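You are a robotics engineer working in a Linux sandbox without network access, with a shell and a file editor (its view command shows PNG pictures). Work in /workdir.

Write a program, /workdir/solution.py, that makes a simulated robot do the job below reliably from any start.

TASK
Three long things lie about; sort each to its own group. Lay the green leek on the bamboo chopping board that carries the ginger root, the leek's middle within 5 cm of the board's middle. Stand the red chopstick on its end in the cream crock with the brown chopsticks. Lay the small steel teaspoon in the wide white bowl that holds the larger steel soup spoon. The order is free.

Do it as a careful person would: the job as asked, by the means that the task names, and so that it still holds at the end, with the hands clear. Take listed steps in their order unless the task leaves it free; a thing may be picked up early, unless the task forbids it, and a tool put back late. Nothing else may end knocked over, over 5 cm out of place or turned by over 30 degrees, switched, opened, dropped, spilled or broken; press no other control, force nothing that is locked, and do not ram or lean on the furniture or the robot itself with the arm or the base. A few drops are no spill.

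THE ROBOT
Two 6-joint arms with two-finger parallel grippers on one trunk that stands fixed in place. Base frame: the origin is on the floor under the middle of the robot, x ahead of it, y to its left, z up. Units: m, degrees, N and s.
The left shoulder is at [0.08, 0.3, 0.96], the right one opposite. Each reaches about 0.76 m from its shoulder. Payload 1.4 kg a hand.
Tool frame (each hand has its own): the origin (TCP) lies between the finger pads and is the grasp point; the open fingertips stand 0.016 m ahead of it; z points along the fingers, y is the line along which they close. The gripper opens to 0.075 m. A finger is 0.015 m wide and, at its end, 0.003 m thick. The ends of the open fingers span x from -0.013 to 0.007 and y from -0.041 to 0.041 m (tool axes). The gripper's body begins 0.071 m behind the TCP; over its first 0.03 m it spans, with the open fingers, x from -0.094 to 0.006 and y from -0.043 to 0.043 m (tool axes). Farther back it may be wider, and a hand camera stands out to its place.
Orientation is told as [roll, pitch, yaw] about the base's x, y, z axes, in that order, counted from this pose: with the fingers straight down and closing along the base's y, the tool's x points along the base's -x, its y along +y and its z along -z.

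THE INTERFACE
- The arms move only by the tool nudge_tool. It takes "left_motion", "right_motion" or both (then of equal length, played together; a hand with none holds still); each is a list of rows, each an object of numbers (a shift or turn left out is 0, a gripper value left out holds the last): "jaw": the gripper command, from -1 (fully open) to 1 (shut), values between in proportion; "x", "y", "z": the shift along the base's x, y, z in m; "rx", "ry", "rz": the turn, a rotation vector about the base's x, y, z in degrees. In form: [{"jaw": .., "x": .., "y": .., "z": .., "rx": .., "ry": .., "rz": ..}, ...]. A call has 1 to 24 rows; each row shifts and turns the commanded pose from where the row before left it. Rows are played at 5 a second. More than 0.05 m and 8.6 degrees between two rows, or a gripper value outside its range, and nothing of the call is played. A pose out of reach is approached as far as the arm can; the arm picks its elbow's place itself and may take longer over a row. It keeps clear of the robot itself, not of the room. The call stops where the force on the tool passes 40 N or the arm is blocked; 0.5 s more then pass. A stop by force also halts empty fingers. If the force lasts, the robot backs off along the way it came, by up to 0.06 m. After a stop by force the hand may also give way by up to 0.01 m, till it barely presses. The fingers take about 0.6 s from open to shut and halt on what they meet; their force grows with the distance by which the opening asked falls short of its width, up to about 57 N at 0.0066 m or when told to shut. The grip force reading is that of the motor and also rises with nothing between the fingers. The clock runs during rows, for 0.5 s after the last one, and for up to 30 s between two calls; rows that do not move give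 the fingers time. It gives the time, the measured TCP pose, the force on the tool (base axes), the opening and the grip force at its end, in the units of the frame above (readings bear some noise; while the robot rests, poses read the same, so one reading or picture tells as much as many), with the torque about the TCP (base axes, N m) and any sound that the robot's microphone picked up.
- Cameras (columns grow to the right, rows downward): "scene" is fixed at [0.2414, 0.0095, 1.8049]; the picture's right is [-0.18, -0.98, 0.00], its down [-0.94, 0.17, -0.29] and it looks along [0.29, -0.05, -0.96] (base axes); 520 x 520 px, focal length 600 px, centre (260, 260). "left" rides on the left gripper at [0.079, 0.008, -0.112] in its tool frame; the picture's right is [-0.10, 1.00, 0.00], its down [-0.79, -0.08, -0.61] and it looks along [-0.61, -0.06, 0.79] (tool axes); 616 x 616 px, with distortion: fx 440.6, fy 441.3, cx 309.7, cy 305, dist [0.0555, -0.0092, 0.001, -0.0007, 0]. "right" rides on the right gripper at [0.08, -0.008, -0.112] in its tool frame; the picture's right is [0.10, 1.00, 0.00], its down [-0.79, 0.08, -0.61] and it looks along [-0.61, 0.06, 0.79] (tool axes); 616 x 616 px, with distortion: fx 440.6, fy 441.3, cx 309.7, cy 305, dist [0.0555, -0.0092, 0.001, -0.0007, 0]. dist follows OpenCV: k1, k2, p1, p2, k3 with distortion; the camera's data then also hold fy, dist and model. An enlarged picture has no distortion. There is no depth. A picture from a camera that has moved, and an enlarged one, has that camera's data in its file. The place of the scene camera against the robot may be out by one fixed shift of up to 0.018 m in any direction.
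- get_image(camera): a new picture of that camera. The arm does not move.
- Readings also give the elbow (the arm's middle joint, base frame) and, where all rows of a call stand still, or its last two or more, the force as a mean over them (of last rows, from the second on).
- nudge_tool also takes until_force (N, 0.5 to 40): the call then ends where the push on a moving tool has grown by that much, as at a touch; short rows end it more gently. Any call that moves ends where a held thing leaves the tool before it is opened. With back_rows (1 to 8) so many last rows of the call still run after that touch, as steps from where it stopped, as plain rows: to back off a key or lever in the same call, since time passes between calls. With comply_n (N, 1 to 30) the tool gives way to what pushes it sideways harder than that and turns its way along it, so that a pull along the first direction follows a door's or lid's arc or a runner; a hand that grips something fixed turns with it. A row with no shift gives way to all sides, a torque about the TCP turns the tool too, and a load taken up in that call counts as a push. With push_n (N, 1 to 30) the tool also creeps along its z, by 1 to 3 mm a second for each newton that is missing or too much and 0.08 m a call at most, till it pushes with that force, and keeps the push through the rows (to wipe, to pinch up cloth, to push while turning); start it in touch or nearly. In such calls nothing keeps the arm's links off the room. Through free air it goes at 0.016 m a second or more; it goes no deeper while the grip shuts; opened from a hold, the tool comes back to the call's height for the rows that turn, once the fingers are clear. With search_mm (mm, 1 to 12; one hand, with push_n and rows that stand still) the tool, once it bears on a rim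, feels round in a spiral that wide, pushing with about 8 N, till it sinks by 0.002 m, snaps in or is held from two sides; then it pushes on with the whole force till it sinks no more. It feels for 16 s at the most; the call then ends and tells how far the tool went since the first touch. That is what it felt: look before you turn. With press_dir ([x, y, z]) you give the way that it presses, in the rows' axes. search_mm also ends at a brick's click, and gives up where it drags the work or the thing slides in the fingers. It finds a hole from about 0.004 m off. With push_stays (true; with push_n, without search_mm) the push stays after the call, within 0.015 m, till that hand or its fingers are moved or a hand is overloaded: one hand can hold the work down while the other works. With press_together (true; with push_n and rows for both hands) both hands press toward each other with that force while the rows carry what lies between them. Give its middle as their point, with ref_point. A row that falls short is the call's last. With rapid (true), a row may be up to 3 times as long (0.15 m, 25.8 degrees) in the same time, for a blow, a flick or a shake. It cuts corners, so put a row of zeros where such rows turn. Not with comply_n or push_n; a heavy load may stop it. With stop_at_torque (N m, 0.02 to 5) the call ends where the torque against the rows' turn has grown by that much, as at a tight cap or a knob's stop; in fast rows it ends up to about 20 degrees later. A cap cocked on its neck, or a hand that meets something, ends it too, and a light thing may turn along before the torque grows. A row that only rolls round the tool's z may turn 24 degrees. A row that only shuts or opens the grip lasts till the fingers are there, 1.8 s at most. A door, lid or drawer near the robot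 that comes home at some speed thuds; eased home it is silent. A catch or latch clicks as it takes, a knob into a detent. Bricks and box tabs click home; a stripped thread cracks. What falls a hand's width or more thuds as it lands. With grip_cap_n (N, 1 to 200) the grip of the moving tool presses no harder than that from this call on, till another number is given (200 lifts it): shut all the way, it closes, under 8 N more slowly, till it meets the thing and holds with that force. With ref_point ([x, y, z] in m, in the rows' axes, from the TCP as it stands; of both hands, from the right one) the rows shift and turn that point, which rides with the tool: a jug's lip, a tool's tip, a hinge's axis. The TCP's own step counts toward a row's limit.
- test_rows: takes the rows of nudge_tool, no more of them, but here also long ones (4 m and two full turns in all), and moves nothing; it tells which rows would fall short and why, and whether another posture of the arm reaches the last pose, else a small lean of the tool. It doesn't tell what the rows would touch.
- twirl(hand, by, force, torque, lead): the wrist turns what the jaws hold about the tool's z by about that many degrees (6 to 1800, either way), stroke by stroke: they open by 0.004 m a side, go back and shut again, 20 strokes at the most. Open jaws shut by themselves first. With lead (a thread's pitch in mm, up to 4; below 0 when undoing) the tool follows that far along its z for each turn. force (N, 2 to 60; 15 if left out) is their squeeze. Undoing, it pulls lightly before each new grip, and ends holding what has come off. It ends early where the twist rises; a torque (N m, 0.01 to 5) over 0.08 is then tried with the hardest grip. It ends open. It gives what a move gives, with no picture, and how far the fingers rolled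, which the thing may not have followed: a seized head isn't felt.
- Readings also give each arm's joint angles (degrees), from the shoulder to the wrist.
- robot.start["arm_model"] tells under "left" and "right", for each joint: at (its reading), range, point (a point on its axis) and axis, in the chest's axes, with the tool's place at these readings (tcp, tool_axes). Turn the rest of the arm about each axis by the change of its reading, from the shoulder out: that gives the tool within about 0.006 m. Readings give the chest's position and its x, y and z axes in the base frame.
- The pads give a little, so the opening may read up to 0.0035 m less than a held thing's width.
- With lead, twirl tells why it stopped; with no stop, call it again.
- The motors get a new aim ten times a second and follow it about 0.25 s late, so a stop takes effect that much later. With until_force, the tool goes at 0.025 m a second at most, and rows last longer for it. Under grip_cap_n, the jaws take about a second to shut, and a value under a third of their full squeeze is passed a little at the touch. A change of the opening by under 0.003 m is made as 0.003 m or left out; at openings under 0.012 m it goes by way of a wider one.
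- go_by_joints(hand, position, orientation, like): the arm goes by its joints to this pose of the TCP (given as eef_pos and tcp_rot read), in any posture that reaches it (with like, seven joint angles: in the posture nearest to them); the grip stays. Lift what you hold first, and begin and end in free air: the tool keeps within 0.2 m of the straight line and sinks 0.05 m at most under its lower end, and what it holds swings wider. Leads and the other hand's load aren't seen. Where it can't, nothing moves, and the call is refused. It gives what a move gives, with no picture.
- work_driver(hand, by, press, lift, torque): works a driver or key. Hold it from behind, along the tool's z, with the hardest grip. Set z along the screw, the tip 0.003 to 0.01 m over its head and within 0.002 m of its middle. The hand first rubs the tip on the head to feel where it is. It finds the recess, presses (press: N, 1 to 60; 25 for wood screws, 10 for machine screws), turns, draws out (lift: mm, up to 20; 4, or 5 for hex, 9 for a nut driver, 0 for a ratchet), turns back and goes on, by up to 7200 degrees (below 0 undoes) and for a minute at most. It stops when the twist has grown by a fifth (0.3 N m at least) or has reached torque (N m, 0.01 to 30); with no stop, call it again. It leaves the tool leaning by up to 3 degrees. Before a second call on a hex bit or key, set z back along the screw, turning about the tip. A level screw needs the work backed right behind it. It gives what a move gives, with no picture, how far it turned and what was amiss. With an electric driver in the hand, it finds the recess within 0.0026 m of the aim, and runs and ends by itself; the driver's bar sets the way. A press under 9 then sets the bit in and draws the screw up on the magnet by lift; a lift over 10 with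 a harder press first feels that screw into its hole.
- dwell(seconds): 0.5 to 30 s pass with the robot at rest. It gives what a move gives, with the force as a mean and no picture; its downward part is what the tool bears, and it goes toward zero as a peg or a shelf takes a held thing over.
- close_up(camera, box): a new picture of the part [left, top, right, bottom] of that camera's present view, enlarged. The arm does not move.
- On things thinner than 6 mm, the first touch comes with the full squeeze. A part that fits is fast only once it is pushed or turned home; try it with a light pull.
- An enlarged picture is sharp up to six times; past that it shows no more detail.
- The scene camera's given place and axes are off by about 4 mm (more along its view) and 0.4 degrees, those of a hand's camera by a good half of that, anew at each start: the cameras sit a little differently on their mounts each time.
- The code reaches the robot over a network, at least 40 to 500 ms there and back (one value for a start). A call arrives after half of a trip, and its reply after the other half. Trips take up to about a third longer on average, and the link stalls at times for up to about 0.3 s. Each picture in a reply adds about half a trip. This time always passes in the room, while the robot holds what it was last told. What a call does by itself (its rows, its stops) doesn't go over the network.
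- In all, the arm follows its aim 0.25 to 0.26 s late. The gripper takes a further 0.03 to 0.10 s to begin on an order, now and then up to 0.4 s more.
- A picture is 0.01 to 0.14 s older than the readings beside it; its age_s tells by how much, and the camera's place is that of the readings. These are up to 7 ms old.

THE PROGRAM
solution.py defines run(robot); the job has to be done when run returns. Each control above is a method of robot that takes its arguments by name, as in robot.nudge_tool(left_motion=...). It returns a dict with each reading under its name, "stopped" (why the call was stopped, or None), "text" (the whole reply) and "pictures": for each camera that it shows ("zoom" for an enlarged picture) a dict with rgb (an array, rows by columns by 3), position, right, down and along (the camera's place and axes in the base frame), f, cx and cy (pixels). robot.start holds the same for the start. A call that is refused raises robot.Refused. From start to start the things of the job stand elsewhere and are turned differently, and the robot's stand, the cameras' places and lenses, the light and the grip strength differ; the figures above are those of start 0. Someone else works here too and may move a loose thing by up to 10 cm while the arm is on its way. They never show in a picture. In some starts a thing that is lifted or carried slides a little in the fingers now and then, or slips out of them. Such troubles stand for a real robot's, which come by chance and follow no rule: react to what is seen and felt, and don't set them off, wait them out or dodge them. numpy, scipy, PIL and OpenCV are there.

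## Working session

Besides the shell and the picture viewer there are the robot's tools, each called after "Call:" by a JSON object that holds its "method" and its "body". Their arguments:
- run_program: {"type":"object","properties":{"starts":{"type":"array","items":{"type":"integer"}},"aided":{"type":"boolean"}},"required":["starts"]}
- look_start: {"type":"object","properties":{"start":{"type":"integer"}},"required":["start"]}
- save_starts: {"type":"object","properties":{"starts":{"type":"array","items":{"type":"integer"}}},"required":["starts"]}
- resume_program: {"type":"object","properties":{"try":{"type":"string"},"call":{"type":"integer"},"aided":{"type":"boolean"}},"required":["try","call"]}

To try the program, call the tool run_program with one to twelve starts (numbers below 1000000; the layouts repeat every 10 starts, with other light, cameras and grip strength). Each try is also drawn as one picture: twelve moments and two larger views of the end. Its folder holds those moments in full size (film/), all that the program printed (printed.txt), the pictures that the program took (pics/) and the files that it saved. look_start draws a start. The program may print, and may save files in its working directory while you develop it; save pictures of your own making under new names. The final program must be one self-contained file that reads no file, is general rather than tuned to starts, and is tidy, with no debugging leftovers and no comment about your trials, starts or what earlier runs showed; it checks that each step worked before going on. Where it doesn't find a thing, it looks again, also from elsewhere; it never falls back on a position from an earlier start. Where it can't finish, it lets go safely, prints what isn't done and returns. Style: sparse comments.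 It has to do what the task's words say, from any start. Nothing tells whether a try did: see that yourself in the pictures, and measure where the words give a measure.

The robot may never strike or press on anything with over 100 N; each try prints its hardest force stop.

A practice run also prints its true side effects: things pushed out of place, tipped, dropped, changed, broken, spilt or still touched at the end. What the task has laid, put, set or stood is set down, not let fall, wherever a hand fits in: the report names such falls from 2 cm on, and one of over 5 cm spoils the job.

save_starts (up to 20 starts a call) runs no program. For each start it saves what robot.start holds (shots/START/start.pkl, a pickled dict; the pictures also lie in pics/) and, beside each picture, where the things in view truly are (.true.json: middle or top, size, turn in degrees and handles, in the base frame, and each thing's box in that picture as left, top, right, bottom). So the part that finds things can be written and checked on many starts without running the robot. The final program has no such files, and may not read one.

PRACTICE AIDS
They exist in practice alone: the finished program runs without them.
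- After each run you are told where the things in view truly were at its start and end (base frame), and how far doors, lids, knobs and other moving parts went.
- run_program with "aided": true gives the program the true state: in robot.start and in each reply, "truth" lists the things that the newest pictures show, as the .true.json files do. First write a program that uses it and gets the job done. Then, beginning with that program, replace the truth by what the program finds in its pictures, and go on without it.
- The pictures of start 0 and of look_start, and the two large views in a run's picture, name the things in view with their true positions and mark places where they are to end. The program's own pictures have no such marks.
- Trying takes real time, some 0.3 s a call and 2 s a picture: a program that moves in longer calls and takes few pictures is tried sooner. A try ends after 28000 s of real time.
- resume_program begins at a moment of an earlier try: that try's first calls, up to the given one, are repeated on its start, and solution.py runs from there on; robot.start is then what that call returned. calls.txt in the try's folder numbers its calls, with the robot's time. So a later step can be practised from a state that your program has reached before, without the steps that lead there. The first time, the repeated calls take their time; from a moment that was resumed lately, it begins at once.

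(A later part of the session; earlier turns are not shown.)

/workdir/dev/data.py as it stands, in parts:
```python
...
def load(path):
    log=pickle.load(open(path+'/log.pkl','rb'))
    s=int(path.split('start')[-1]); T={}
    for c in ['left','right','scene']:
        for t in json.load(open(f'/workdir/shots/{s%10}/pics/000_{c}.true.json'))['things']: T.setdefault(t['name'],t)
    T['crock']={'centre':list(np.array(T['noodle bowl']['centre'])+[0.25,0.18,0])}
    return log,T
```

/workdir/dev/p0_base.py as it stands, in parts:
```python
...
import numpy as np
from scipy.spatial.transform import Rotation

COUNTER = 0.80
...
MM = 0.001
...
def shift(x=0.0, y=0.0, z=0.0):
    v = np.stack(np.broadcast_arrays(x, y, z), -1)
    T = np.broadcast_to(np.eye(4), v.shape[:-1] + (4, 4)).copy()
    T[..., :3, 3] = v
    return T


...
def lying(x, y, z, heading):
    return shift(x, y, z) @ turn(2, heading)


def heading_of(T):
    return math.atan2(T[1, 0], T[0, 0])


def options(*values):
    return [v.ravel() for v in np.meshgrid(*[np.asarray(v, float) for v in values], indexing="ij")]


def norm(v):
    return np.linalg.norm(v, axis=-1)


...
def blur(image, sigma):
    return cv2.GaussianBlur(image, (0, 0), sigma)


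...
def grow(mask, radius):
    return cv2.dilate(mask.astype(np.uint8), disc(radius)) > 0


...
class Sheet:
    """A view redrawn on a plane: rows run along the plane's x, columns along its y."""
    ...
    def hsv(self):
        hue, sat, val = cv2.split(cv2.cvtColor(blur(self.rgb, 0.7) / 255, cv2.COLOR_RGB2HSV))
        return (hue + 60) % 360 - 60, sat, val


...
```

View /workdir/v/z.png

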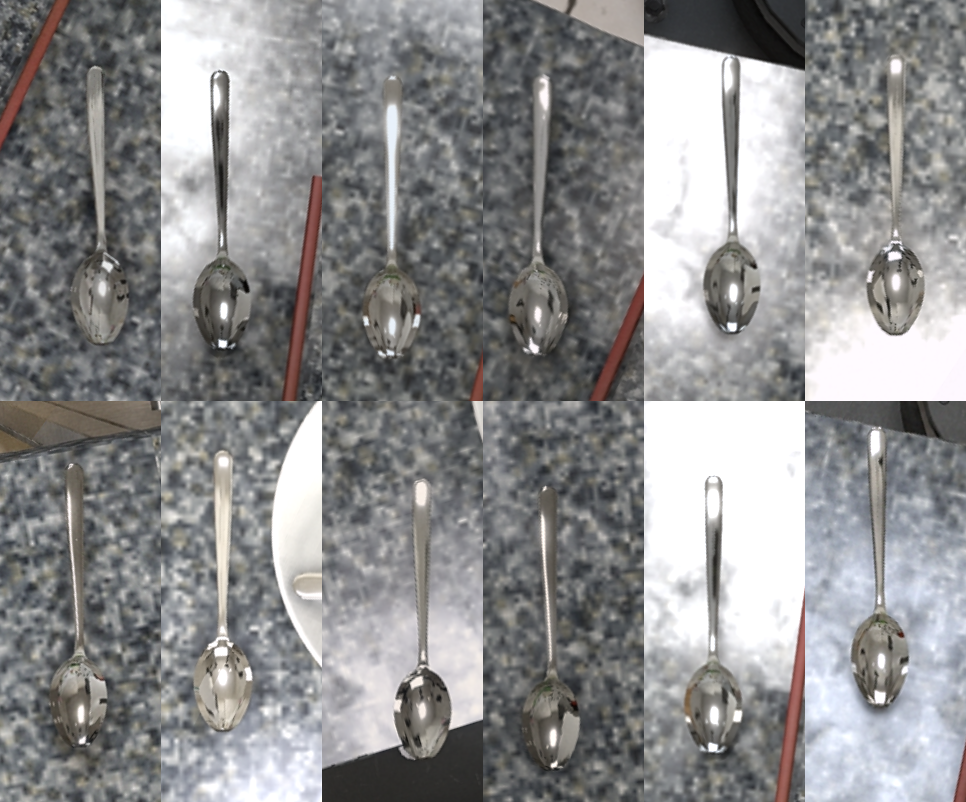

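```bash
cd /workdir/dev; cat > show1.py <<'E'
from p0_base import *
import pickle
D=pickle.load(open('cache.pkl','rb')); ims=[];im2=[]
for s,(v,T,h,st) in D.items():
    t=T['noodle bowl']; sh=Sheet(v,shift(*t['centre'][:2],0.885),(0.24,0.24))
    im=np.clip(sh.rgb,0,255).astype(np.uint8)[::-1,::-1].copy(); ims.append(im)
    t=T['crock']; sh=Sheet(v,shift(*t['centre'][:2],0.93),(0.2,0.24))
    im=np.clip(sh.rgb,0,255).astype(np.uint8)[::-1,::-1].copy(); im2.append(im)
f=lambda a: np.vstack([np.hstack(a[:6]),np.hstack(a[6:])])
cv2.imwrite('../v/z.png',np.vstack([f(ims),f(im2)])[...,::-1])
E
python show1.py
```

```text
(no output)
```

View /workdir/v/z.png

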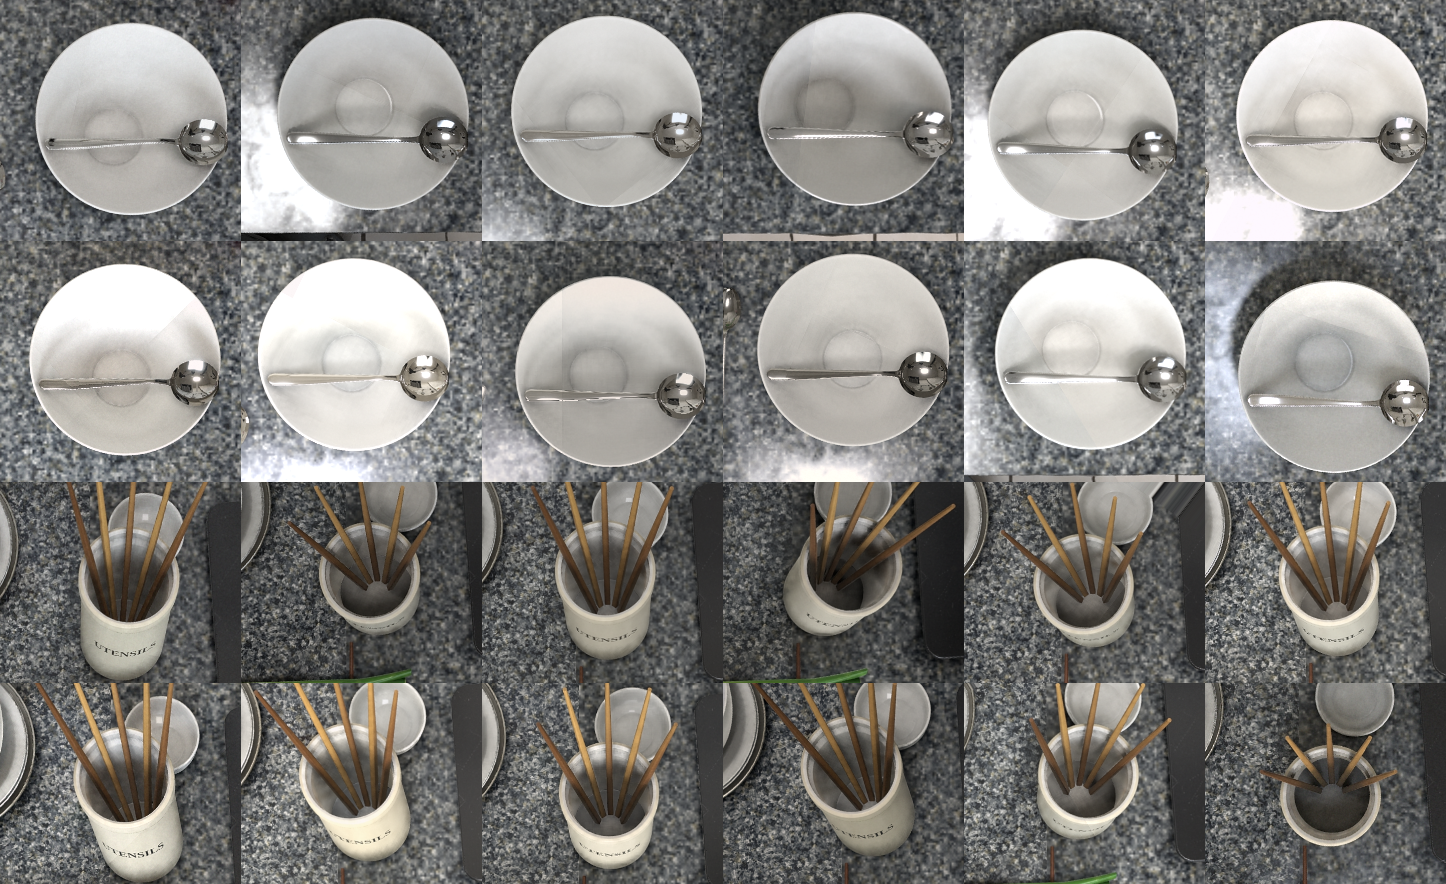

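```bash
cd /workdir/dev; cat > p1_find.py <<'E'


# ---------------------------------------------------------------- finding things

def ramp(value, low, high):
    return np.clip((value - low) / (high - low), 0, 1).astype(np.float32)


def edges(sheet):
    """Edge directions as complex numbers of twice their angle, so that light and dark sides count alike."""
    grey = blur(sheet.grey(), 0.5)
    slope = (cv2.Sobel(grey, -1, 0, 1) + 1j * cv2.Sobel(grey, -1, 1, 0)) / 8
    z = slope ** 2
    return (blur(z.real, 0.8) + 1j * blur(z.imag, 0.8)) / (blur(np.abs(z), 1.2) + 0.03 ** 2)


def red(sheet):
    r, g, b = cv2.split(blur(sheet.rgb, 0.6))
    return ramp((r - g - 0.8 * np.abs(g - b)) / (r + 20), 0.03, 0.25)


def green(sheet):
    hue, sat, _ = sheet.hsv()
    return ramp(sat, 0.2, 0.35) * ((hue > 62) & (hue < 150))


def brown(sheet):
    hue, sat, _ = sheet.hsv()
    return ramp(sat, 0.25, 0.4) * ((hue > 15) & (hue < 50))


def pale(sheet):
    _, sat, val = sheet.hsv()
    return ramp(val, 0.35, 0.6) * ramp(sat, 0.35, 0.2)


def spots(xs, ys, weight=1.0):
    x, y = options(xs, ys)
    return np.stack([x + 1j * y, np.full(len(x), weight)])


def span(low, high, step=2 * MM):
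    return np.arange(low, high + step / 2, step)


def contour(line):
    """Points along a line of complex corners, weighted with the direction of the edge there."""
    run = np.r_[0, np.cumsum(np.abs(np.diff(line)))]
    z = np.interp(span(0, run[-1]), run, line)
    along = np.gradient(z)
    return np.stack([z, -(along / np.abs(along)) ** 2])


def oval(x, a, b):
    angle = np.linspace(0, 2 * math.pi, 90)
    return x + a * np.cos(angle) + 1j * b * np.sin(angle)


def ring(radius, weight=1.0):
    z = contour(oval(0, radius, radius))[0]
    return np.stack([z, np.full(len(z), weight)])


def frame(a, b, weight):
    z = contour(np.array([a + 1j * b, -a + 1j * b, -a - 1j * b, a - 1j * b, a + 1j * b]))[0]
    return np.stack([z, np.full(len(z), weight)])


def handle(*half):
    half = np.array(half)
    return contour(np.r_[half, half.conj()[::-1]])


class Kind:
    """The looks of a thing. A cue is a feature with weighted points; all cues have to agree."""

    def __init__(self, name, height, enough, turns, *cues):
        self.name, self.height, self.enough, self.turns = name, height, enough, turns
        self.cues = [(feature, np.hstack(parts)) for feature, *parts in cues]
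        self.radius = max(np.abs(marks[0]).max() for _, marks in self.cues)

    def placed(self, angle, cell):
        spin = np.exp(1j * np.asarray(angle))[..., None]
        for feature, (z, weight) in self.cues:
            total = np.abs(weight).sum() if feature is edges else np.maximum(weight.real, 0).sum()
            yield feature, z * spin / cell, np.conj(weight * spin ** 2 if feature is edges else weight) / total

    def scores(self, fields, seen, cell, i, j, angle):
        """How well the thing fits at each of these places, judged by the part that is in sight."""
        score = 1.0
        for feature, z, weight in self.placed(angle, cell):
            at = np.stack([j[:, None] + z.imag, i[:, None] + z.real], -1).astype(np.float32)
            field = cv2.remap(np.dstack([fields[feature].real, fields[feature].imag, seen]).astype(np.float32),
                              at, None, cv2.INTER_LINEAR)
            counts = np.abs(weight) if feature is edges else np.maximum(weight.real, 0)
            value = ((field[..., 0] + 1j * field[..., 1]) * weight).real.sum(1)
            score = score * np.maximum(value / np.maximum((field[..., 2] * counts).sum(1), 0.4), 0.01)
        return score ** (1 / len(self.cues))

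    def scan(self, fields, cell, count):
        """The most likely places in a whole sheet, roughly."""
        small = {f: blur(v.real, 0.8)[::2, ::2] + 1j * blur(v.imag, 0.8)[::2, ::2] for f, v in fields.items()}
        shape = next(iter(small.values())).shape
        size = [fft.next_fast_len(n + int(self.radius / cell / 2) + 2) for n in shape]
        spectra = {f: fft.fft2(v.astype(np.complex64), size) for f, v in small.items()}
        best, angles = np.zeros(shape), np.zeros(shape)
        for angle in np.arange(self.turns) * 2 * math.pi / self.turns:
            score = 1.0
            for feature, z, weight in self.placed(angle, 2 * cell):
                kernel = np.zeros(size, np.complex64)
                np.add.at(kernel, (-np.round(z.real).astype(int), -np.round(z.imag).astype(int)), weight)
                value = fft.ifft2(spectra[feature] * fft.fft2(kernel)).real
                score = score * np.maximum(value[:shape[0], :shape[1]], 0.01)
            angles[score > best] = angle
            best = np.maximum(best, score)
        for _ in range(count):
            i, j = np.unravel_index(best.argmax(), shape)
            yield 2.0 * i, 2.0 * j, angles[i, j]
            best[max(i - 8, 0):i + 9, max(j - 8, 0):j + 9] = 0

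    def fit(self, sheet, near=False):
        """The best pose in the sheet and its score; with `near`, only close to the sheet's middle."""
        seen = ~grow(~sheet.seen, 2)
        fields = {feature: feature(sheet) * seen for feature, _ in self.cues}
        starts = [(*sheet.middle, 0.0)] if near else self.scan(fields, sheet.cell, 6)
        results = []
        for place in starts:
            for reach in (8 if near else 4, 3, 1):
                steps = np.linspace(-reach, reach, 9)
                turns = steps * sheet.cell / self.radius if self.turns > 1 else [0]
                tried = options(place[0] + steps, place[1] + steps, place[2] + np.asarray(turns))
                score = self.scores(fields, seen, sheet.cell, *tried)
                place = [v[score.argmax()] for v in tried]
            results.append((score.max(), place))
        score, place = max(results, key=lambda r: r[0])
        return sheet.pose(*place), score

    def find(self, view, around=(0.55, 0.0), size=(0.7, 1.1)):
        pose, score = self.fit(Sheet(view, shift(*around[:2], self.height), size))
        return pose if score > self.enough else None

    def confirm(self, view, pose):
        pose, score = self.fit(Sheet(view, pose, [2 * self.radius + 0.04] * 2), near=True)
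        return pose if score > self.enough else None


TEASPOON = Kind("teaspoon", COUNTER + 0.007, 0.35, 120,
                (edges, handle(0.020 + 0.0021j, 0.0025j, -0.05 + 0.004j, -0.066 + 0.0042j, -0.0695 + 0.002j)),
                (edges, contour(oval(0.0465, 0.0235, 0.0143))))
SOUP_SPOON = Kind("soup spoon", COUNTER + 0.088, 0.35, 120,
                  (edges, handle(0.040 + 0.0025j, 0.003j, -0.06 + 0.005j, -0.083 + 0.0052j, -0.088 + 0.002j)),
                  (edges, contour(oval(0.065, 0.0235, 0.0225))))
CHOPSTICK = Kind("red chopstick", COUNTER + 0.003, 0.35, 180,
                 (red, spots(span(-0.119, 0.119), [0]), spots(span(-0.119, 0.119), [-0.007, 0.007], -0.5),
                  spots(span(-0.135, -0.122), [0], -1.5), spots(span(0.122, 0.135), [0], -1.0)))
LEEK = Kind("leek", COUNTER + 0.029, 0.4, 120,
            (green, spots(span(0.0, 0.21), [-0.007, 0.007]), spots(span(0.0, 0.12), [-0.016, 0.016], -1),
             spots(span(0.19, 0.216), [-0.016, 0.016]), spots(span(0.22, 0.24), [-0.016, 0, 0.016], -1)),
            (pale, spots(span(-0.21, -0.08), [-0.004, 0.004]), spots(span(-0.21, -0.08), [-0.016, 0.016], -0.3)))
BOARD = Kind("chopping board", COUNTER + 0.018, 0.4, 120,
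             (brown, *[frame(0.1665 - d, 0.1145 - d, 1) for d in (0.003, 0.01)],
              *[frame(0.1665 + d, 0.1145 + d, -1) for d in (0.004, 0.012)]))
BOWL = Kind("white bowl", COUNTER + 0.085, 0.5, 1,
            (edges, contour(oval(0, 0.095, 0.095))),
            (pale, ring(0.09), ring(0.08), ring(0.07), ring(0.06), ring(0.102, -1)))
CROCK = Kind("crock", COUNTER + 0.13, 0.25, 1,
             (edges, contour(oval(0, 0.0495, 0.0495)), contour(oval(0, 0.0425, 0.0425))),
             (pale, ring(0.046), ring(0.038, -0.3)),
             (brown, ring(0.03), ring(0.04), ring(0.055)))
E
sed -i 's/^from scipy.spatial.transform import Rotation/from scipy import fft\nfrom scipy.spatial.transform import Rotation/' p0_base.py
cat > build.sh <<'E'
cd /workdir/dev; cat p[0-9]_*.py > sol.py
E
cat > tfind.py <<'E'
import pickle,time,sys,p0_base
from sol import *
p0_base.View=View
D=pickle.load(open('cache.pkl','rb'))
K={'teaspoon':TEASPOON,'soup spoon':SOUP_SPOON,'bamboo chopstick':CHOPSTICK,'leek':LEEK,'bamboo chopping board':BOARD,'noodle bowl':BOWL,'crock':CROCK}
for n,k in K.items():
    if len(sys.argv)>1 and not any(a in n for a in sys.argv[1:]): continue
    print(n)
    for s,(v,T,h,st) in D.items():
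        t0=time.time(); sh=Sheet(v,shift(0.55,0,k.height),(0.7,1.1)); P,sc=k.fit(sh); dt=time.time()-t0
        t=T[n]; b=BOWL.confirm
        sh.seen=sh.seen&(norm(sh.points[...,:2]-P[:2,3])>k.radius*0.8); P2,sc2=k.fit(sh)
        print('  ',s,((P[:2,3]-t['centre'][:2])*1e3).round(0),round((math.degrees(heading_of(P))-t.get('yaw',0)+180)%360-180,1),'score %.2f second %.2f'%(sc,sc2),P2[:2,3].round(2),'%.1fs'%dt)
E
sh build.sh; python tfind.py
```

```text
teaspoon
   0 [ 3. -9.] 1.4 score 0.72 second 0.68 [ 0.31 -0.22] 2.3s
   1 [ 6. -9.] 0.4 score 0.92 second 0.64 [0.41 0.48] 2.7s
   2 [338.  11.] 153.8 score 0.61 second 0.60 [ 0.62 -0.01] 2.1s
   3 [12. -8.] -1.2 score 0.80 second 0.65 [0.62 0.03] 2.1s
   4 [-3.  3.] 0.2 score 0.97 second 0.60 [0.41 0.38] 1.7s
   5 [ 3. -5.] -0.4 score 0.81 second 0.60 [ 0.57 -0.01] 1.5s
   6 [492.  11.] -177.2 score 0.63 second 0.61 [ 0.26 -0.26] 1.5s
   7 [5. 9.] -0.0 score 0.75 second 0.67 [ 0.28 -0.28] 1.4s
   8 [-12.  -7.] 0.0 score 0.82 second 0.65 [0.48 0.5 ] 1.3s
   9 [ 59. 526.] 136.2 score 0.61 second 0.59 [ 0.82 -0.05] 1.3s
   11 [ 8. -5.] 0.2 score 0.83 second 0.68 [0.42 0.48] 1.6s
   14 [-16.  -7.] 0.6 score 0.86 second 0.57 [ 0.5  -0.08] 1.1s
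soup spoon
   0 [  1. -13.] 2.8 score 0.65 second 0.50 [ 0.79 -0.05] 1.1s
   1 [  6. -13.] 0.4 score 0.77 second 0.46 [ 0.61 -0.24] 1.2s
   2 [10. -6.] 0.5 score 0.70 second 0.50 [ 0.74 -0.07] 1.1s
   3 [ 10. -18.] 1.0 score 0.58 second 0.49 [ 0.76 -0.05] 1.2s
   4 [-5.  1.] 0.0 score 0.74 second 0.44 [0.4  0.36] 1.2s
   5 [ 4. -8.] 1.5 score 0.79 second 0.47 [0.39 0.37] 1.3s
   6 [ 2. -5.] 2.6 score 0.66 second 0.47 [0.64 0.15] 1.4s
   7 [7. 6.] 1.4 score 0.68 second 0.47 [ 0.7  -0.11] 1.3s
   8 [-11.  -9.] 1.3 score 0.73 second 0.51 [0.38 0.42] 1.1s
   9 [ 11. -11.] 1.5 score 0.81 second 0.55 [ 0.23 -0.19] 1.1s
   11 [ 7. -8.] 0.5 score 0.70 second 0.47 [0.43 0.48] 1.1s
   14 [-16. -10.] 0.7 score 0.66 second 0.55 [0.85 0.21] 1.2s
bamboo chopstick
   0 [ 0. -9.] 0.0 score 0.81 second 0.27 [0.87 0.  ] 1.0s
   1 [  5. -10.] 0.3 score 0.77 second 0.14 [ 0.64 -0.43] 1.0s
   2 [10. -3.] -180.0 score 0.80 second 0.26 [ 0.71 -0.37] 1.0s
   3 [10. -8.] 0.4 score 0.79 second 0.15 [ 0.7  -0.44] 1.0s
   4 [-3.  1.] -180.0 score 0.78 second 0.28 [ 0.65 -0.36] 0.9s
   5 [ 3. -5.] -179.5 score 0.80 second 0.16 [0.75 0.02] 0.9s
   6 [ 2. -3.] -180.0 score 0.81 second 0.26 [ 0.63 -0.36] 0.9s
   7 [ 4. 10.] 0.4 score 0.81 second 0.19 [0.78 0.01] 1.1s
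   8 [-11.  -7.] -179.6 score 0.80 second 0.19 [ 0.63 -0.43] 0.9s
   9 [13. -8.] -179.8 score 0.81 second 0.46 [ 0.74 -0.42] 1.0s
   11 [ 7. -5.] -179.7 score 0.78 second 0.39 [ 0.55 -0.46] 0.9s
   14 [-16.  -6.] -180.0 score 0.76 second 0.34 [ 0.5  -0.55] 0.9s
leek
   0 [ 1. -5.] 0.9 score 0.97 second 0.50 [0.75 0.06] 1.6s
   1 [ 4. -6.] 1.3 score 0.99 second 0.57 [0.61 0.42] 1.6s
   2 [8. 0.] 0.3 score 0.99 second 0.67 [0.67 0.39] 1.8s
   3 [12. -7.] 1.3 score 0.97 second 0.46 [0.76 0.13] 1.5s
   4 [-3.  4.] 0.1 score 1.00 second 0.46 [0.66 0.  ] 1.6s
   5 [ 1. -1.] 0.7 score 0.98 second 0.57 [0.4  0.51] 1.5s
   6 [1. 0.] -0.1 score 0.99 second 0.62 [0.62 0.37] 1.6s
   7 [ 5. 13.] 1.2 score 0.96 second 0.59 [0.62 0.33] 2.2s
   8 [-11.  -4.] 1.0 score 0.97 second 0.55 [0.39 0.52] 1.8s
   9 [13. -6.] 0.5 score 1.00 second 0.58 [0.69 0.36] 1.7s
   11 [ 6. -2.] 1.1 score 0.98 second 0.41 [0.37 0.51] 1.9s
   14 [-16.  -4.] 0.8 score 0.99 second 0.52 [0.63 0.32] 1.7s
bamboo chopping board
   0 [-3. -6.] -179.5 score 0.69 second 0.37 [0.5  0.19] 1.7s
   1 [ 3. -5.] -180.0 score 0.68 second 0.31 [0.39 0.47] 1.8s
   2 [ 7. -1.] -180.0 score 0.69 second 0.36 [0.51 0.2 ] 1.8s
   3 [ 9. -3.] -180.0 score 0.69 second 0.36 [0.51 0.24] 2.6s
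   4 [-2.  3.] 179.5 score 0.68 second 0.27 [0.37 0.38] 2.4s
   5 [ 1. -3.] -180.0 score 0.69 second 0.40 [0.61 0.56] 1.9s
   6 [-8.  1.] 0.0 score 0.64 second 0.38 [0.6  0.55] 2.0s
   7 [ 1. 13.] -179.5 score 0.63 second 0.49 [0.51 0.53] 2.4s
   8 [-12.  -5.] -180.0 score 0.68 second 0.35 [0.44 0.24] 1.9s
   9 [10. -6.] -180.0 score 0.67 second 0.37 [0.67 0.55] 1.9s
   11 [ 6. -2.] -180.0 score 0.68 second 0.35 [0.46 0.24] 1.7s
   14 [-15.  -3.] -179.9 score 0.68 second 0.47 [0.52 0.54] 1.9s
noodle bowl
   0 [  1. -11.] 90.0 score 0.92 second 0.76 [ 0.47 -0.23] 0.3s
   1 [  8. -11.] 90.0 score 0.86 second 0.73 [0.76 0.21] 0.3s
   2 [ 9. -4.] 90.0 score 0.97 second 0.78 [ 0.48 -0.22] 0.3s
   3 [ 13. -11.] 90.0 score 0.83 second 0.80 [0.82 0.22] 0.3s
   4 [-4.  2.] 90.0 score 0.90 second 0.81 [0.75 0.11] 0.3s
   5 [ 5. -7.] 90.0 score 0.88 second 0.68 [0.75 0.16] 0.3s
   6 [ 2. -4.] 90.0 score 0.94 second 0.66 [0.76 0.18] 0.3s
   7 [8. 8.] 90.0 score 0.82 second 0.67 [0.75 0.12] 0.3s
   8 [-10.  -8.] 90.0 score 0.98 second 0.76 [ 0.41 -0.18] 0.3s
   9 [13. -9.] 90.0 score 0.88 second 0.74 [0.84 0.16] 0.3s
   11 [ 8. -6.] 90.0 score 0.95 second 0.84 [0.76 0.22] 0.3s
   14 [330. 383.] 90.0 score 0.93 second 0.87 [ 0.41 -0.28] 0.3s
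crock
   0 [ 3. -9.] 0.0 score 0.48 second 0.27 [0.52 0.28] 0.3s
   1 [ 9. -8.] 0.0 score 0.39 second 0.27 [0.52 0.31] 0.4s
   2 [11. -3.] 0.0 score 0.46 second 0.28 [0.55 0.27] 0.4s
   3 [15. -8.] 0.0 score 0.38 second 0.26 [0.56 0.24] 0.4s
   4 [-2.  1.] 0.0 score 0.41 second 0.27 [0.47 0.21] 0.4s
   5 [ 6. -3.] 0.0 score 0.43 second 0.36 [0.53 0.5 ] 0.4s
   6 [ 4. -3.] 0.0 score 0.45 second 0.36 [0.49 0.48] 0.3s
   7 [ 9. 14.] 0.0 score 0.40 second 0.30 [0.5  0.22] 0.3s
   8 [-10.  -6.] 0.0 score 0.40 second 0.29 [0.49 0.32] 0.3s
   9 [15. -7.] 0.0 score 0.45 second 0.29 [0.56 0.25] 0.3s
   11 [ 9. -5.] 0.0 score 0.41 second 0.29 [0.52 0.33] 0.3s
   14 [-14.  -5.] 0.0 score 0.39 second 0.31 [ 0.46 -0.02] 0.3s
```

```bash
cd /workdir/dev; cat > tsp.py <<'E'
import pickle,time,sys,p0_base
import sol
from sol import *
p0_base.View=View
D=pickle.load(open('cache.pkl','rb'))
ims=[]
for s in (2,6,9,0):
    v,T,h,st=D[s]; t=T['teaspoon']; sh=Sheet(v,lying(*t['centre'],math.radians(t['yaw'])),(0.18,0.08),0.0005)
    P,sc=TEASPOON.fit(Sheet(v,lying(*t['centre'],math.radians(t['yaw'])),(0.2,0.2)),near=True); print(sc)
    sh=Sheet(v,P,(0.17,0.06),0.00025); im=np.clip(sh.rgb,0,255).astype(np.uint8)
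    for f,(z,w) in TEASPOON.cues:
        for p in z: cv2.circle(im,(int(round(p.imag/0.00025+sh.middle[1])),int(round(p.real/0.00025+sh.middle[0]))),1,(255,0,0),-1)
    ims.append(im)
v,T,h,st=D[9]; P,sc=SOUP_SPOON.fit(Sheet(v,shift(0.5,-0.2,0.888),(0.3,0.3)))
sh=Sheet(v,P,(0.204,0.072),0.0003); im=np.clip(sh.rgb,0,255).astype(np.uint8)
for f,(z,w) in SOUP_SPOON.cues:
    for p in z: cv2.circle(im,(int(round(p.imag/0.0003+sh.middle[1])),int(round(p.real/0.0003+sh.middle[0]))),1,(255,0,0),-1)
ims.append(im)
cv2.imwrite('../v/z.png',np.hstack(ims)[...,::-1])
E
python tsp.py
```

```text
0.6007929327240431
0.4205544555035007
0.5214729117098578
0.7196038542478173
```

View /workdir/v/z.png

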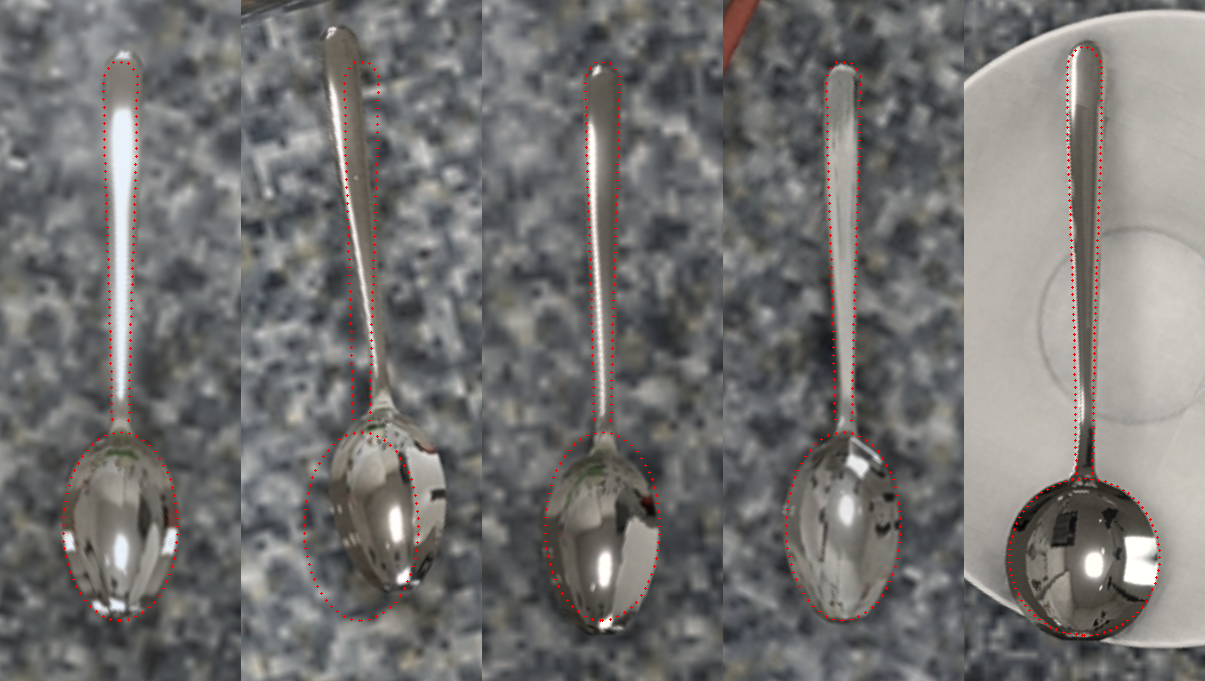

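```bash
cd /workdir/dev; cat > p1_find.py <<'E'


# ---------------------------------------------------------------- finding things

def ramp(value, low, high):
    return np.clip((value - low) / (high - low), 0, 1).astype(np.float32)


def edges(sheet):
    """Edge directions as complex numbers of twice their angle, so that light and dark sides count alike."""
    grey = blur(sheet.grey(), 0.4)
    z = ((cv2.Sobel(grey, -1, 0, 1) + 1j * cv2.Sobel(grey, -1, 1, 0)) / 8) ** 2
    return -(blur(z.real, 0.7) + 1j * blur(z.imag, 0.7)) / (blur(np.abs(z), 0.8) + 0.02 ** 2)


def red(sheet):
    r, g, b = cv2.split(blur(sheet.rgb, 0.6))
    return ramp((r - g - 0.8 * np.abs(g - b)) / (r + 20), 0.03, 0.25)


def green(sheet):
    hue, sat, _ = sheet.hsv()
    return ramp(sat, 0.2, 0.35) * ((hue > 62) & (hue < 150))


def brown(sheet):
    hue, sat, _ = sheet.hsv()
    return ramp(sat, 0.25, 0.4) * ((hue > 15) & (hue < 50))


def pale(sheet):
    _, sat, val = sheet.hsv()
    return ramp(val, 0.3, 0.55) * ramp(sat, 0.35, 0.2)


def colourless(sheet):
    return ramp(sheet.hsv()[1], 0.4, 0.25)


def span(low, high, step=2 * MM):
    return np.arange(low, high + step / 2, step)


def trace(corners, weight=1.0):
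    """Marks along a line of complex corners: their places, weights and doubled directions."""
    run = np.r_[0, np.cumsum(np.abs(np.diff(corners)))]
    z = np.interp(span(0, run[-1]), run, corners)
    along = np.gradient(z).astype(complex)
    return np.stack([z, np.full(len(z), weight), (along / np.abs(along)) ** 2])


def stripes(start, end, offsets, weight=1.0):
    return np.hstack([trace([start + 1j * y, end + 1j * y], weight) for y in offsets])


def mirrored(*half):
    return np.hstack([trace(half), trace(np.conj(half))])


def ring(radius, weight=1.0, x=0.0):
    return trace(x + radius * np.exp(1j * np.linspace(0, 2 * math.pi, 90)), weight)


def frame(a, b, weight=1.0):
    return trace([a + 1j * b, -a + 1j * b, -a - 1j * b, a - 1j * b, a + 1j * b], weight)


class Kind:
    """The looks of a thing. A cue is a feature and the marks where it should show; all cues have to agree."""

    def __init__(self, name, height, enough, turns, *cues):
        self.name, self.height, self.enough, self.turns = name, height, enough, turns
        self.cues = [(feature, np.hstack(marks)) for feature, *marks in cues]
        self.radius = max(np.abs(marks[0]).max() for _, marks in self.cues)

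    def marks(self, angle, cell):
        spin = np.exp(1j * np.asarray(angle))[..., None]
        for feature, (z, weight, direction) in self.cues:
            weight = weight.real / np.maximum(weight.real, 0).sum()
            wanted = direction * spin ** 2 if feature is edges else 1 + 0j
            yield feature, z * spin / cell, weight * np.conj(wanted), np.maximum(weight, 0)

    def scores(self, fields, seen, cell, i, j, angle, least):
        """How well the thing fits at each of these places, judged by the part that is in sight."""
        total, count = 0.0, 0.0
        for feature, z, factor, share in self.marks(angle, cell):
            at = np.stack([j[:, None] + z.imag, i[:, None] + z.real], -1).astype(np.float32)
            layers = np.dstack([fields[feature].real, fields[feature].imag, seen]).astype(np.float32)
            found = cv2.remap(layers, at, None, cv2.INTER_LINEAR)
            value = ((found[..., 0] + 1j * found[..., 1]) * factor).real.sum(1)
            sight = np.maximum((found[..., 2] * share).sum(1), least)
            total, count = total + sight * np.log(np.maximum(value / sight, 0.01)), count + sight
        return np.exp(total / count)

    def scan(self, fields, cell, count):
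        """The most likely places in a whole sheet, roughly."""
        small = {f: blur(v.real, 0.7)[::2, ::2] + 1j * blur(v.imag, 0.7)[::2, ::2] for f, v in fields.items()}
        shape = next(iter(small.values())).shape
        size = [fft.next_fast_len(n + int(self.radius / cell / 2) + 2) for n in shape]
        spectra = {f: fft.fft2(v.astype(np.complex64), size) for f, v in small.items()}
        best, angles = np.zeros(shape), np.zeros(shape)
        for angle in np.arange(self.turns) * 2 * math.pi / self.turns:
            score = 1.0
            for feature, z, factor, _ in self.marks(angle, 2 * cell):
                kernel = np.zeros(size, np.complex64)
                np.add.at(kernel, (-np.round(z.real).astype(int), -np.round(z.imag).astype(int)), factor)
                value = fft.ifft2(spectra[feature] * fft.fft2(kernel)).real
                score = score * np.maximum(value[:shape[0], :shape[1]], 0.01)
            angles[score > best] = angle
            best = np.maximum(best, score)
        for _ in range(count):
            i, j = np.unravel_index(best.argmax(), shape)
            yield 2.0 * i, 2.0 * j, angles[i, j]
            best[max(i - 6, 0):i + 7, max(j - 6, 0):j + 7] = 0

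    def fit(self, sheet, near=False):
        """The best pose in the sheet and its score; with `near`, only close to the sheet's middle."""
        seen = ~grow(~sheet.seen, 2)
        fields = {feature: feature(sheet) * seen for feature, _ in self.cues}
        results = []
        for place in [(*sheet.middle, 0.0)] if near else self.scan(fields, sheet.cell, 8):
            for reach in (6, 2, 0.6) if near else (4, 1.5, 0.5):
                steps = np.linspace(-reach, reach, 9)
                turns = steps * sheet.cell / self.radius if self.turns > 1 else np.zeros(1)
                tried = options(place[0] + steps, place[1] + steps, place[2] + turns)
                score = self.scores(fields, seen, sheet.cell, *tried, 0.25 if near else 0.85)
                place = [v[score.argmax()] for v in tried]
            results.append((score.max(), place))
        score, place = max(results, key=lambda result: result[0])
        return sheet.pose(*place), score

    def find(self, view, around=(0.55, 0.0), size=(0.7, 1.1)):
        pose, score = self.fit(Sheet(view, shift(*around[:2], self.height), size))
        return pose if score > self.enough else None

    def confirm(self, view, pose):
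        pose, score = self.fit(Sheet(view, pose, [2 * self.radius + 0.04] * 2), near=True)
        return pose if score > self.enough else None


TEASPOON = Kind(
    "teaspoon", COUNTER + 0.007, 0.35, 120,
    (edges, mirrored(0.018 + 0.002j, 0.0023j, -0.05 + 0.0036j, -0.066 + 0.004j), stripes(-0.062, 0.018, [0]),
     stripes(-0.066, 0.018, [-0.009, 0.009], -0.5), stripes(-0.095, -0.074, [-0.003, 0.003], -1)),
    (edges, mirrored(0.022 + 0.003j, 0.027 + 0.0065j, 0.035 + 0.0115j, 0.042 + 0.0135j, 0.049 + 0.014j,
                     0.057 + 0.0125j, 0.064 + 0.009j, 0.069 + 0.004j, 0.07),
     stripes(0.03, 0.064, [-0.019, 0.019], -0.6), stripes(0.074, 0.094, [-0.004, 0.004], -0.6)),
    (colourless, stripes(-0.066, 0.066, [0])))
SOUP_SPOON = Kind(
    "soup spoon", COUNTER + 0.088, 0.35, 120,
    (edges, mirrored(0.040 + 0.0028j, 0.0035j, -0.06 + 0.005j, -0.083 + 0.0052j, -0.088 + 0.002j)),
    (edges, ring(0.0235, x=0.065)))
CHOPSTICK = Kind(
    "red chopstick", COUNTER + 0.003, 0.5, 180,
    (red, stripes(-0.119, 0.119, [0]), stripes(-0.119, 0.119, [-0.007, 0.007], -0.6),
     stripes(-0.136, -0.122, [0], -2), stripes(0.122, 0.136, [0], -2)))
LEEK = Kind(
    "leek", COUNTER + 0.029, 0.65, 120,
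    (green, stripes(0.0, 0.21, [-0.007, 0.007]), stripes(0.0, 0.12, [-0.016, 0.016], -1),
     stripes(0.19, 0.216, [-0.016, 0.016]), stripes(0.22, 0.24, [-0.016, 0, 0.016], -1)),
    (pale, stripes(-0.21, -0.08, [-0.004, 0.004]), stripes(-0.21, -0.08, [-0.016, 0.016], -0.2)))
BOARD = Kind(
    "chopping board", COUNTER + 0.018, 0.45, 120,
    (brown, frame(0.164, 0.112), frame(0.155, 0.103), frame(0.13, 0.08), frame(0.171, 0.119, -1),
     frame(0.179, 0.127, -1)))
BOWL = Kind(
    "white bowl", COUNTER + 0.085, 0.5, 1,
    (edges, ring(0.095), ring(0.086, -0.4), ring(0.078, -0.4), ring(0.103, -0.4)),
    (pale, ring(0.09), ring(0.08), ring(0.07), ring(0.06), ring(0.102, -1)))
CROCK = Kind(
    "crock", COUNTER + 0.13, 0.25, 1,
    (edges, ring(0.0495), ring(0.0425)),
    (pale, ring(0.046), ring(0.038, -0.3)),
    (brown, ring(0.03), ring(0.04), ring(0.055)))
E
sed -i 's/sh.seen=sh.seen&(norm(sh.points\[...,:2\]-P\[:2,3\])>k.radius\*0.8)/sh.seen=sh.seen\&(norm(sh.points[...,:2]-t["centre"][:2])>k.radius*0.9)/' tfind.py
sh build.sh; python tfind.py tea bowl crock board
```

```text
teaspoon
   0 [ 3. -9.] 1.4 score 0.74 second 0.71 [ 0.31 -0.22] 2.3s
   1 [ 6. -9.] 0.3 score 0.80 second 0.72 [0.68 0.27] 2.0s
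   2 [  -2. -138.] 78.8 score 0.71 second 0.70 [ 0.46 -0.27] 1.8s
   3 [13. -8.] -0.8 score 0.77 second 0.71 [0.75 0.18] 2.2s
   4 [-4.  3.] 0.1 score 0.87 second 0.73 [0.6  0.27] 2.1s
   5 [ 3. -6.] -0.2 score 0.74 second 0.73 [0.57 0.3 ] 2.0s
   6 [220. 366.] 105.2 score 0.70 second 0.70 [0.58 0.31] 2.0s
   7 [6. 9.] 0.2 score 0.77 second 0.74 [0.57 0.27] 1.9s
   8 [-11.  -8.] -0.7 score 0.84 second 0.71 [ 0.27 -0.25] 2.3s
   9 [ -10. -124.] 97.9 score 0.76 second 0.75 [0.64 0.3 ] 2.0s
   11 [ 7. -4.] -0.7 score 0.80 second 0.73 [ 0.4  -0.18] 2.0s
   14 [-17.  -7.] 0.6 score 0.80 second 0.70 [0.59 0.26] 1.9s
bamboo chopping board
   0 [-2. -5.] -179.6 score 0.78 second 0.13 [0.89 0.03] 2.5s
   1 [ 3. -6.] 0.4 score 0.74 second 0.14 [0.41 0.38] 2.5s
   2 [ 7. -2.] -180.0 score 0.77 second 0.14 [0.66 0.55] 2.7s
   3 [ 9. -2.] 0.0 score 0.77 second 0.11 [0.9  0.05] 2.9s
   4 [-2.  2.] -0.6 score 0.73 second 0.13 [0.38 0.3 ] 2.6s
   5 [ 0. -2.] 0.4 score 0.77 second 0.20 [0.56 0.44] 2.6s
   6 [-1.  1.] 0.0 score 0.78 second 0.21 [0.6  0.55] 2.5s
   7 [ 1. 13.] 0.6 score 0.76 second 0.23 [0.61 0.52] 2.8s
   8 [-13.  -5.] -180.0 score 0.77 second 0.15 [0.54 0.43] 2.6s
   9 [10. -5.] 0.0 score 0.78 second 0.18 [0.67 0.55] 2.7s
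   11 [ 5. -1.] -180.0 score 0.77 second 0.10 [ 0.87 -0.05] 2.7s
   14 [-14.  -3.] 0.1 score 0.79 second 0.18 [0.51 0.53] 2.8s
noodle bowl
   0 [  1. -11.] 90.0 score 0.91 second 0.47 [0.82 0.16] 0.5s
   1 [  8. -11.] 90.0 score 0.85 second 0.56 [0.76 0.21] 0.5s
   2 [ 9. -4.] 90.0 score 0.92 second 0.41 [ 0.32 -0.18] 0.5s
   3 [ 12. -12.] 90.0 score 0.87 second 0.68 [0.82 0.22] 0.5s
   4 [-4.  2.] 90.0 score 0.86 second 0.43 [0.75 0.11] 0.4s
   5 [ 5. -7.] 90.0 score 0.85 second 0.46 [0.75 0.16] 0.4s
   6 [ 2. -4.] 90.0 score 0.88 second 0.47 [0.76 0.19] 0.5s
   7 [8. 8.] 90.0 score 0.82 second 0.42 [0.75 0.12] 0.4s
   8 [-10.  -8.] 90.0 score 0.92 second 0.49 [0.74 0.21] 0.4s
   9 [ 13. -10.] 90.0 score 0.87 second 0.51 [0.84 0.16] 0.4s
   11 [ 8. -6.] 90.0 score 0.90 second 0.37 [ 0.4  -0.02] 0.5s
   14 [-14.  -9.] 90.0 score 0.88 second 0.68 [0.75 0.11] 0.4s
crock
   0 [ 3. -9.] 0.0 score 0.49 second 0.28 [0.36 0.08] 0.4s
   1 [10. -9.] 0.0 score 0.39 second 0.29 [0.52 0.31] 0.4s
   2 [11. -3.] 0.0 score 0.47 second 0.29 [0.38 0.08] 0.5s
   3 [15. -9.] 0.0 score 0.39 second 0.28 [0.57 0.35] 0.4s
   4 [-2.  1.] 0.0 score 0.40 second 0.30 [0.47 0.21] 0.4s
   5 [ 6. -3.] 0.0 score 0.43 second 0.36 [0.53 0.5 ] 0.5s
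   6 [ 5. -3.] 0.0 score 0.46 second 0.34 [0.49 0.48] 0.5s
   7 [ 8. 13.] 0.0 score 0.40 second 0.30 [0.5  0.22] 0.4s
   8 [-10.  -6.] 0.0 score 0.39 second 0.30 [0.49 0.32] 0.4s
   9 [15. -7.] 0.0 score 0.46 second 0.29 [0.56 0.25] 0.4s
   11 [ 9. -5.] 0.0 score 0.40 second 0.32 [0.52 0.33] 0.4s
   14 [-14.  -5.] 0.0 score 0.38 second 0.33 [ 0.46 -0.02] 0.4s
```

```bash
cd /workdir/dev; cat > mine.py <<'E'
import pickle,time,sys,p0_base
from sol import *
p0_base.View=View
D=pickle.load(open('cache.pkl','rb')); k=TEASPOON; out=[]
for s,(v,T,h,st) in D.items():
    t=T['teaspoon']; off=BOWL.find(v)[:2,3]-T['noodle bowl']['centre'][:2]
    P0=lying(*(off+t['centre'][:2]),0.807,math.radians(t['yaw'])); P=k.fit(Sheet(v,P0,(0.24,0.24)),near=True)[0]
    out.append((s,1,P))
    sh=Sheet(v,shift(0.55,0,k.height),(0.7,1.1)); seen=~grow(~sh.seen,2)
    F={f:f(sh)*seen for f,_ in k.cues}
    for n,pl in enumerate(k.scan(F,MM,25)):
        Q=sh.pose(*pl)
        if norm(Q[:2,3]-P[:2,3])<0.008 and abs(np.sin((heading_of(Q)-heading_of(P))/2))<0.1: print(s,'rank',n); continue
        if norm(Q[:2,3]-P[:2,3])<0.04: continue
        out.append((s,0,k.fit(Sheet(v,Q,(0.24,0.24)),near=True)[0]))
pickle.dump(out,open('mine.pkl','wb'))
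E
python mine.py; cat > mine2.py <<'E'
import pickle,time,sys,p0_base
from sol import *
p0_base.View=View
D=pickle.load(open('cache.pkl','rb')); C=pickle.load(open('mine.pkl','rb'))
def ed(sh,s0,s1,s2,eps):
    grey = blur(sh.grey(), s0)
    z = ((cv2.Sobel(grey, -1, 0, 1) + 1j * cv2.Sobel(grey, -1, 1, 0)) / 8) ** 2
    return -(blur(z.real, s1) + 1j * blur(z.imag, s1)) / (blur(np.abs(z), s2) + eps ** 2)
def val(sh,F,m,edge):
    z,w,d=m; at=np.stack([z.imag/sh.cell+sh.middle[1],z.real/sh.cell+sh.middle[0]],-1).astype(np.float32)[None]
    f=cv2.remap(np.dstack([F.real,F.imag]).astype(np.float32),at,None,cv2.INTER_LINEAR)[0]; f=f[:,0]+1j*f[:,1]
    return (f*(np.conj(d) if edge else 1)).real.mean()
egg=[0.022 + 0.003j, 0.027 + 0.0065j, 0.035 + 0.0115j, 0.042 + 0.0135j, 0.049 + 0.014j,0.057 + 0.0125j, 0.064 + 0.009j, 0.069 + 0.004j, 0.07]
M=dict(h=mirrored(0.018 + 0.002j, 0.0023j, -0.05 + 0.0036j, -0.066 + 0.004j),hc=stripes(-0.062, 0.018, [0]),hf=stripes(-0.066, 0.018, [-0.009, 0.009]),
 he=stripes(-0.095, -0.074, [-0.003, 0.003]),neck=mirrored(*egg[:3]),side=mirrored(*egg[2:6]),tip=mirrored(*egg[5:]),
 inb=stripes(0.034,0.06,[-0.008,-0.004,0,0.004,0.008]),bf=stripes(0.03, 0.064, [-0.019, 0.019]),be=stripes(0.074, 0.094, [-0.004, 0.004]))
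R={}
for s,y,P in C:
    v=D[s][0]; a=Sheet(v,P,(0.22,0.06)); b=Sheet(v,P,(0.22,0.06),0.0005)
    g=b.grey(); fine=blur(np.abs(blur(g,0.5)-blur(g,1.0)),2); 
    Fs={'e1':(a,ed(a,.4,.7,.8,.02),1),'e.5':(b,ed(b,.4,1.2,1.4,.02),1),'e.5b':(b,ed(b,.4,1.2,1.4,.05),1),
        'warm':(a,(a.rgb[...,0]-a.rgb[...,2])/(a.rgb.mean(2)+20),0),'fine':(b,np.log(fine+0.002),0),'grey':(a,a.grey(),0)}
    for fn,(sh,F,e) in Fs.items():
        x={m:val(sh,F,M[m],e) for m in M}
        if not e: x={'inb':x['inb'],'hc':x['hc'],'hf':x['hf'],'inb-bf':x['inb']-x['bf'],'hc-hf':x['hc']-x['hf'],'inb-be':x['inb']-x['be']}
        for m in x: R.setdefault((fn,m),[[],[]])[y].append(x[m])
for k,(f,t) in R.items():
    t=np.array(t);f=np.array(f); print(k,'true %.2f %.2f %.2f'%(t.min(),np.median(t),t.max()),'false %.2f %.2f %.2f'%tuple(np.percentile(f,[10,50,90])),'pass %.2f'%((f>=t.min())&(f<=t.max())).mean())
E
python mine2.py
```

```text
0 rank 0
1 rank 0
2 rank 5
3 rank 0
4 rank 0
5 rank 2
6 rank 1
7 rank 0
8 rank 0
9 rank 3
11 rank 0
14 rank 0
('e1', 'h') true 0.71 0.90 0.98 false 0.48 0.65 0.79 pass 0.31
('e1', 'hc') true 0.30 0.67 0.95 false 0.57 0.75 0.88 pass 0.97
('e1', 'hf') true -0.14 0.01 0.11 false -0.00 0.16 0.38 pass 0.43
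('e1', 'he') true -0.38 -0.03 0.41 false -0.32 -0.01 0.39 pass 0.85
('e1', 'neck') true 0.21 0.55 0.82 false 0.24 0.43 0.65 pass 0.90
('e1', 'side') true 0.21 0.47 0.69 false 0.22 0.41 0.71 pass 0.80
('e1', 'tip') true 0.33 0.65 0.96 false 0.08 0.30 0.60 pass 0.43
('e1', 'inb') true 0.21 0.31 0.43 false -0.05 0.16 0.48 pass 0.27
('e1', 'bf') true -0.26 -0.08 0.10 false -0.16 0.00 0.17 pass 0.78
('e1', 'be') true -0.32 -0.05 -0.00 false -0.53 -0.26 0.05 pass 0.44
('e.5', 'h') true 0.70 0.92 1.02 false 0.39 0.54 0.72 pass 0.12
('e.5', 'hc') true 0.27 0.64 0.90 false 0.47 0.63 0.83 pass 0.97
('e.5', 'hf') true -0.11 0.01 0.10 false -0.02 0.10 0.29 pass 0.50
('e.5', 'he') true -0.35 -0.01 0.27 false -0.26 -0.01 0.33 pass 0.86
('e.5', 'neck') true 0.25 0.54 0.78 false 0.19 0.38 0.63 pass 0.75
('e.5', 'side') true 0.22 0.44 0.74 false 0.17 0.36 0.62 pass 0.80
('e.5', 'tip') true 0.36 0.64 0.98 false 0.07 0.27 0.53 pass 0.30
('e.5', 'inb') true 0.22 0.33 0.43 false -0.04 0.12 0.39 pass 0.20
('e.5', 'bf') true -0.22 -0.05 0.06 false -0.13 -0.00 0.12 pass 0.72
('e.5', 'be') true -0.28 -0.05 0.04 false -0.40 -0.20 0.05 pass 0.59
('e.5b', 'h') true 0.53 0.81 0.96 false 0.27 0.42 0.62 pass 0.26
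('e.5b', 'hc') true 0.09 0.46 0.83 false 0.29 0.50 0.74 pass 0.99
('e.5b', 'hf') true -0.07 0.01 0.07 false -0.01 0.05 0.19 pass 0.57
('e.5b', 'he') true -0.25 -0.00 0.12 false -0.19 -0.01 0.20 pass 0.79
('e.5b', 'neck') true 0.17 0.41 0.66 false 0.12 0.31 0.57 pass 0.77
('e.5b', 'side') true 0.18 0.36 0.70 false 0.13 0.29 0.50 pass 0.79
('e.5b', 'tip') true 0.28 0.56 0.91 false 0.04 0.20 0.40 pass 0.30
('e.5b', 'inb') true 0.16 0.24 0.34 false -0.03 0.07 0.27 pass 0.22
('e.5b', 'bf') true -0.16 -0.02 0.06 false -0.09 -0.00 0.07 pass 0.80
('e.5b', 'be') true -0.19 -0.04 0.01 false -0.28 -0.12 0.01 pass 0.59
('warm', 'inb') true 0.04 0.07 0.10 false -0.03 0.02 0.11 pass 0.19
('warm', 'hc') true -0.04 0.05 0.12 false 0.01 0.06 0.14 pass 0.82
('warm', 'hf') true -0.09 -0.02 -0.00 false 0.00 0.03 0.10 pass 0.07
('warm', 'inb-bf') true 0.04 0.08 0.17 false -0.10 -0.02 0.04 pass 0.09
('warm', 'hc-hf') true -0.01 0.07 0.14 false -0.01 0.02 0.07 pass 0.88
('warm', 'inb-be') true 0.04 0.07 0.17 false -0.12 -0.01 0.07 pass 0.17
('fine', 'inb') true -4.04 -3.98 -3.80 false -5.45 -4.51 -3.50 pass 0.07
('fine', 'hc') true -4.49 -3.93 -3.37 false -4.66 -3.86 -3.09 pass 0.65
('fine', 'hf') true -5.78 -4.72 -4.37 false -5.45 -4.78 -3.99 pass 0.71
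('fine', 'inb-bf') true 0.36 0.76 1.63 false -0.38 0.14 0.88 pass 0.33
('fine', 'hc-hf') true 0.12 1.02 2.15 false 0.20 0.91 1.54 pass 0.91
('fine', 'inb-be') true 0.06 0.61 2.22 false -0.60 0.04 1.08 pass 0.48
('grey', 'inb') true 4.77 4.95 5.19 false 4.35 4.82 5.33 pass 0.41
('grey', 'hc') true 4.63 5.15 5.47 false 4.43 4.84 5.26 pass 0.70
('grey', 'hf') true 4.67 5.04 5.71 false 4.62 4.93 5.25 pass 0.85
('grey', 'inb-bf') true -0.52 0.02 0.30 false -0.35 -0.08 0.44 pass 0.83
('grey', 'hc-hf') true -0.85 0.16 0.59 false -0.40 -0.15 0.25 pass 1.00
('grey', 'inb-be') true -0.68 0.18 0.63 false -0.46 -0.02 0.53 pass 0.87
```

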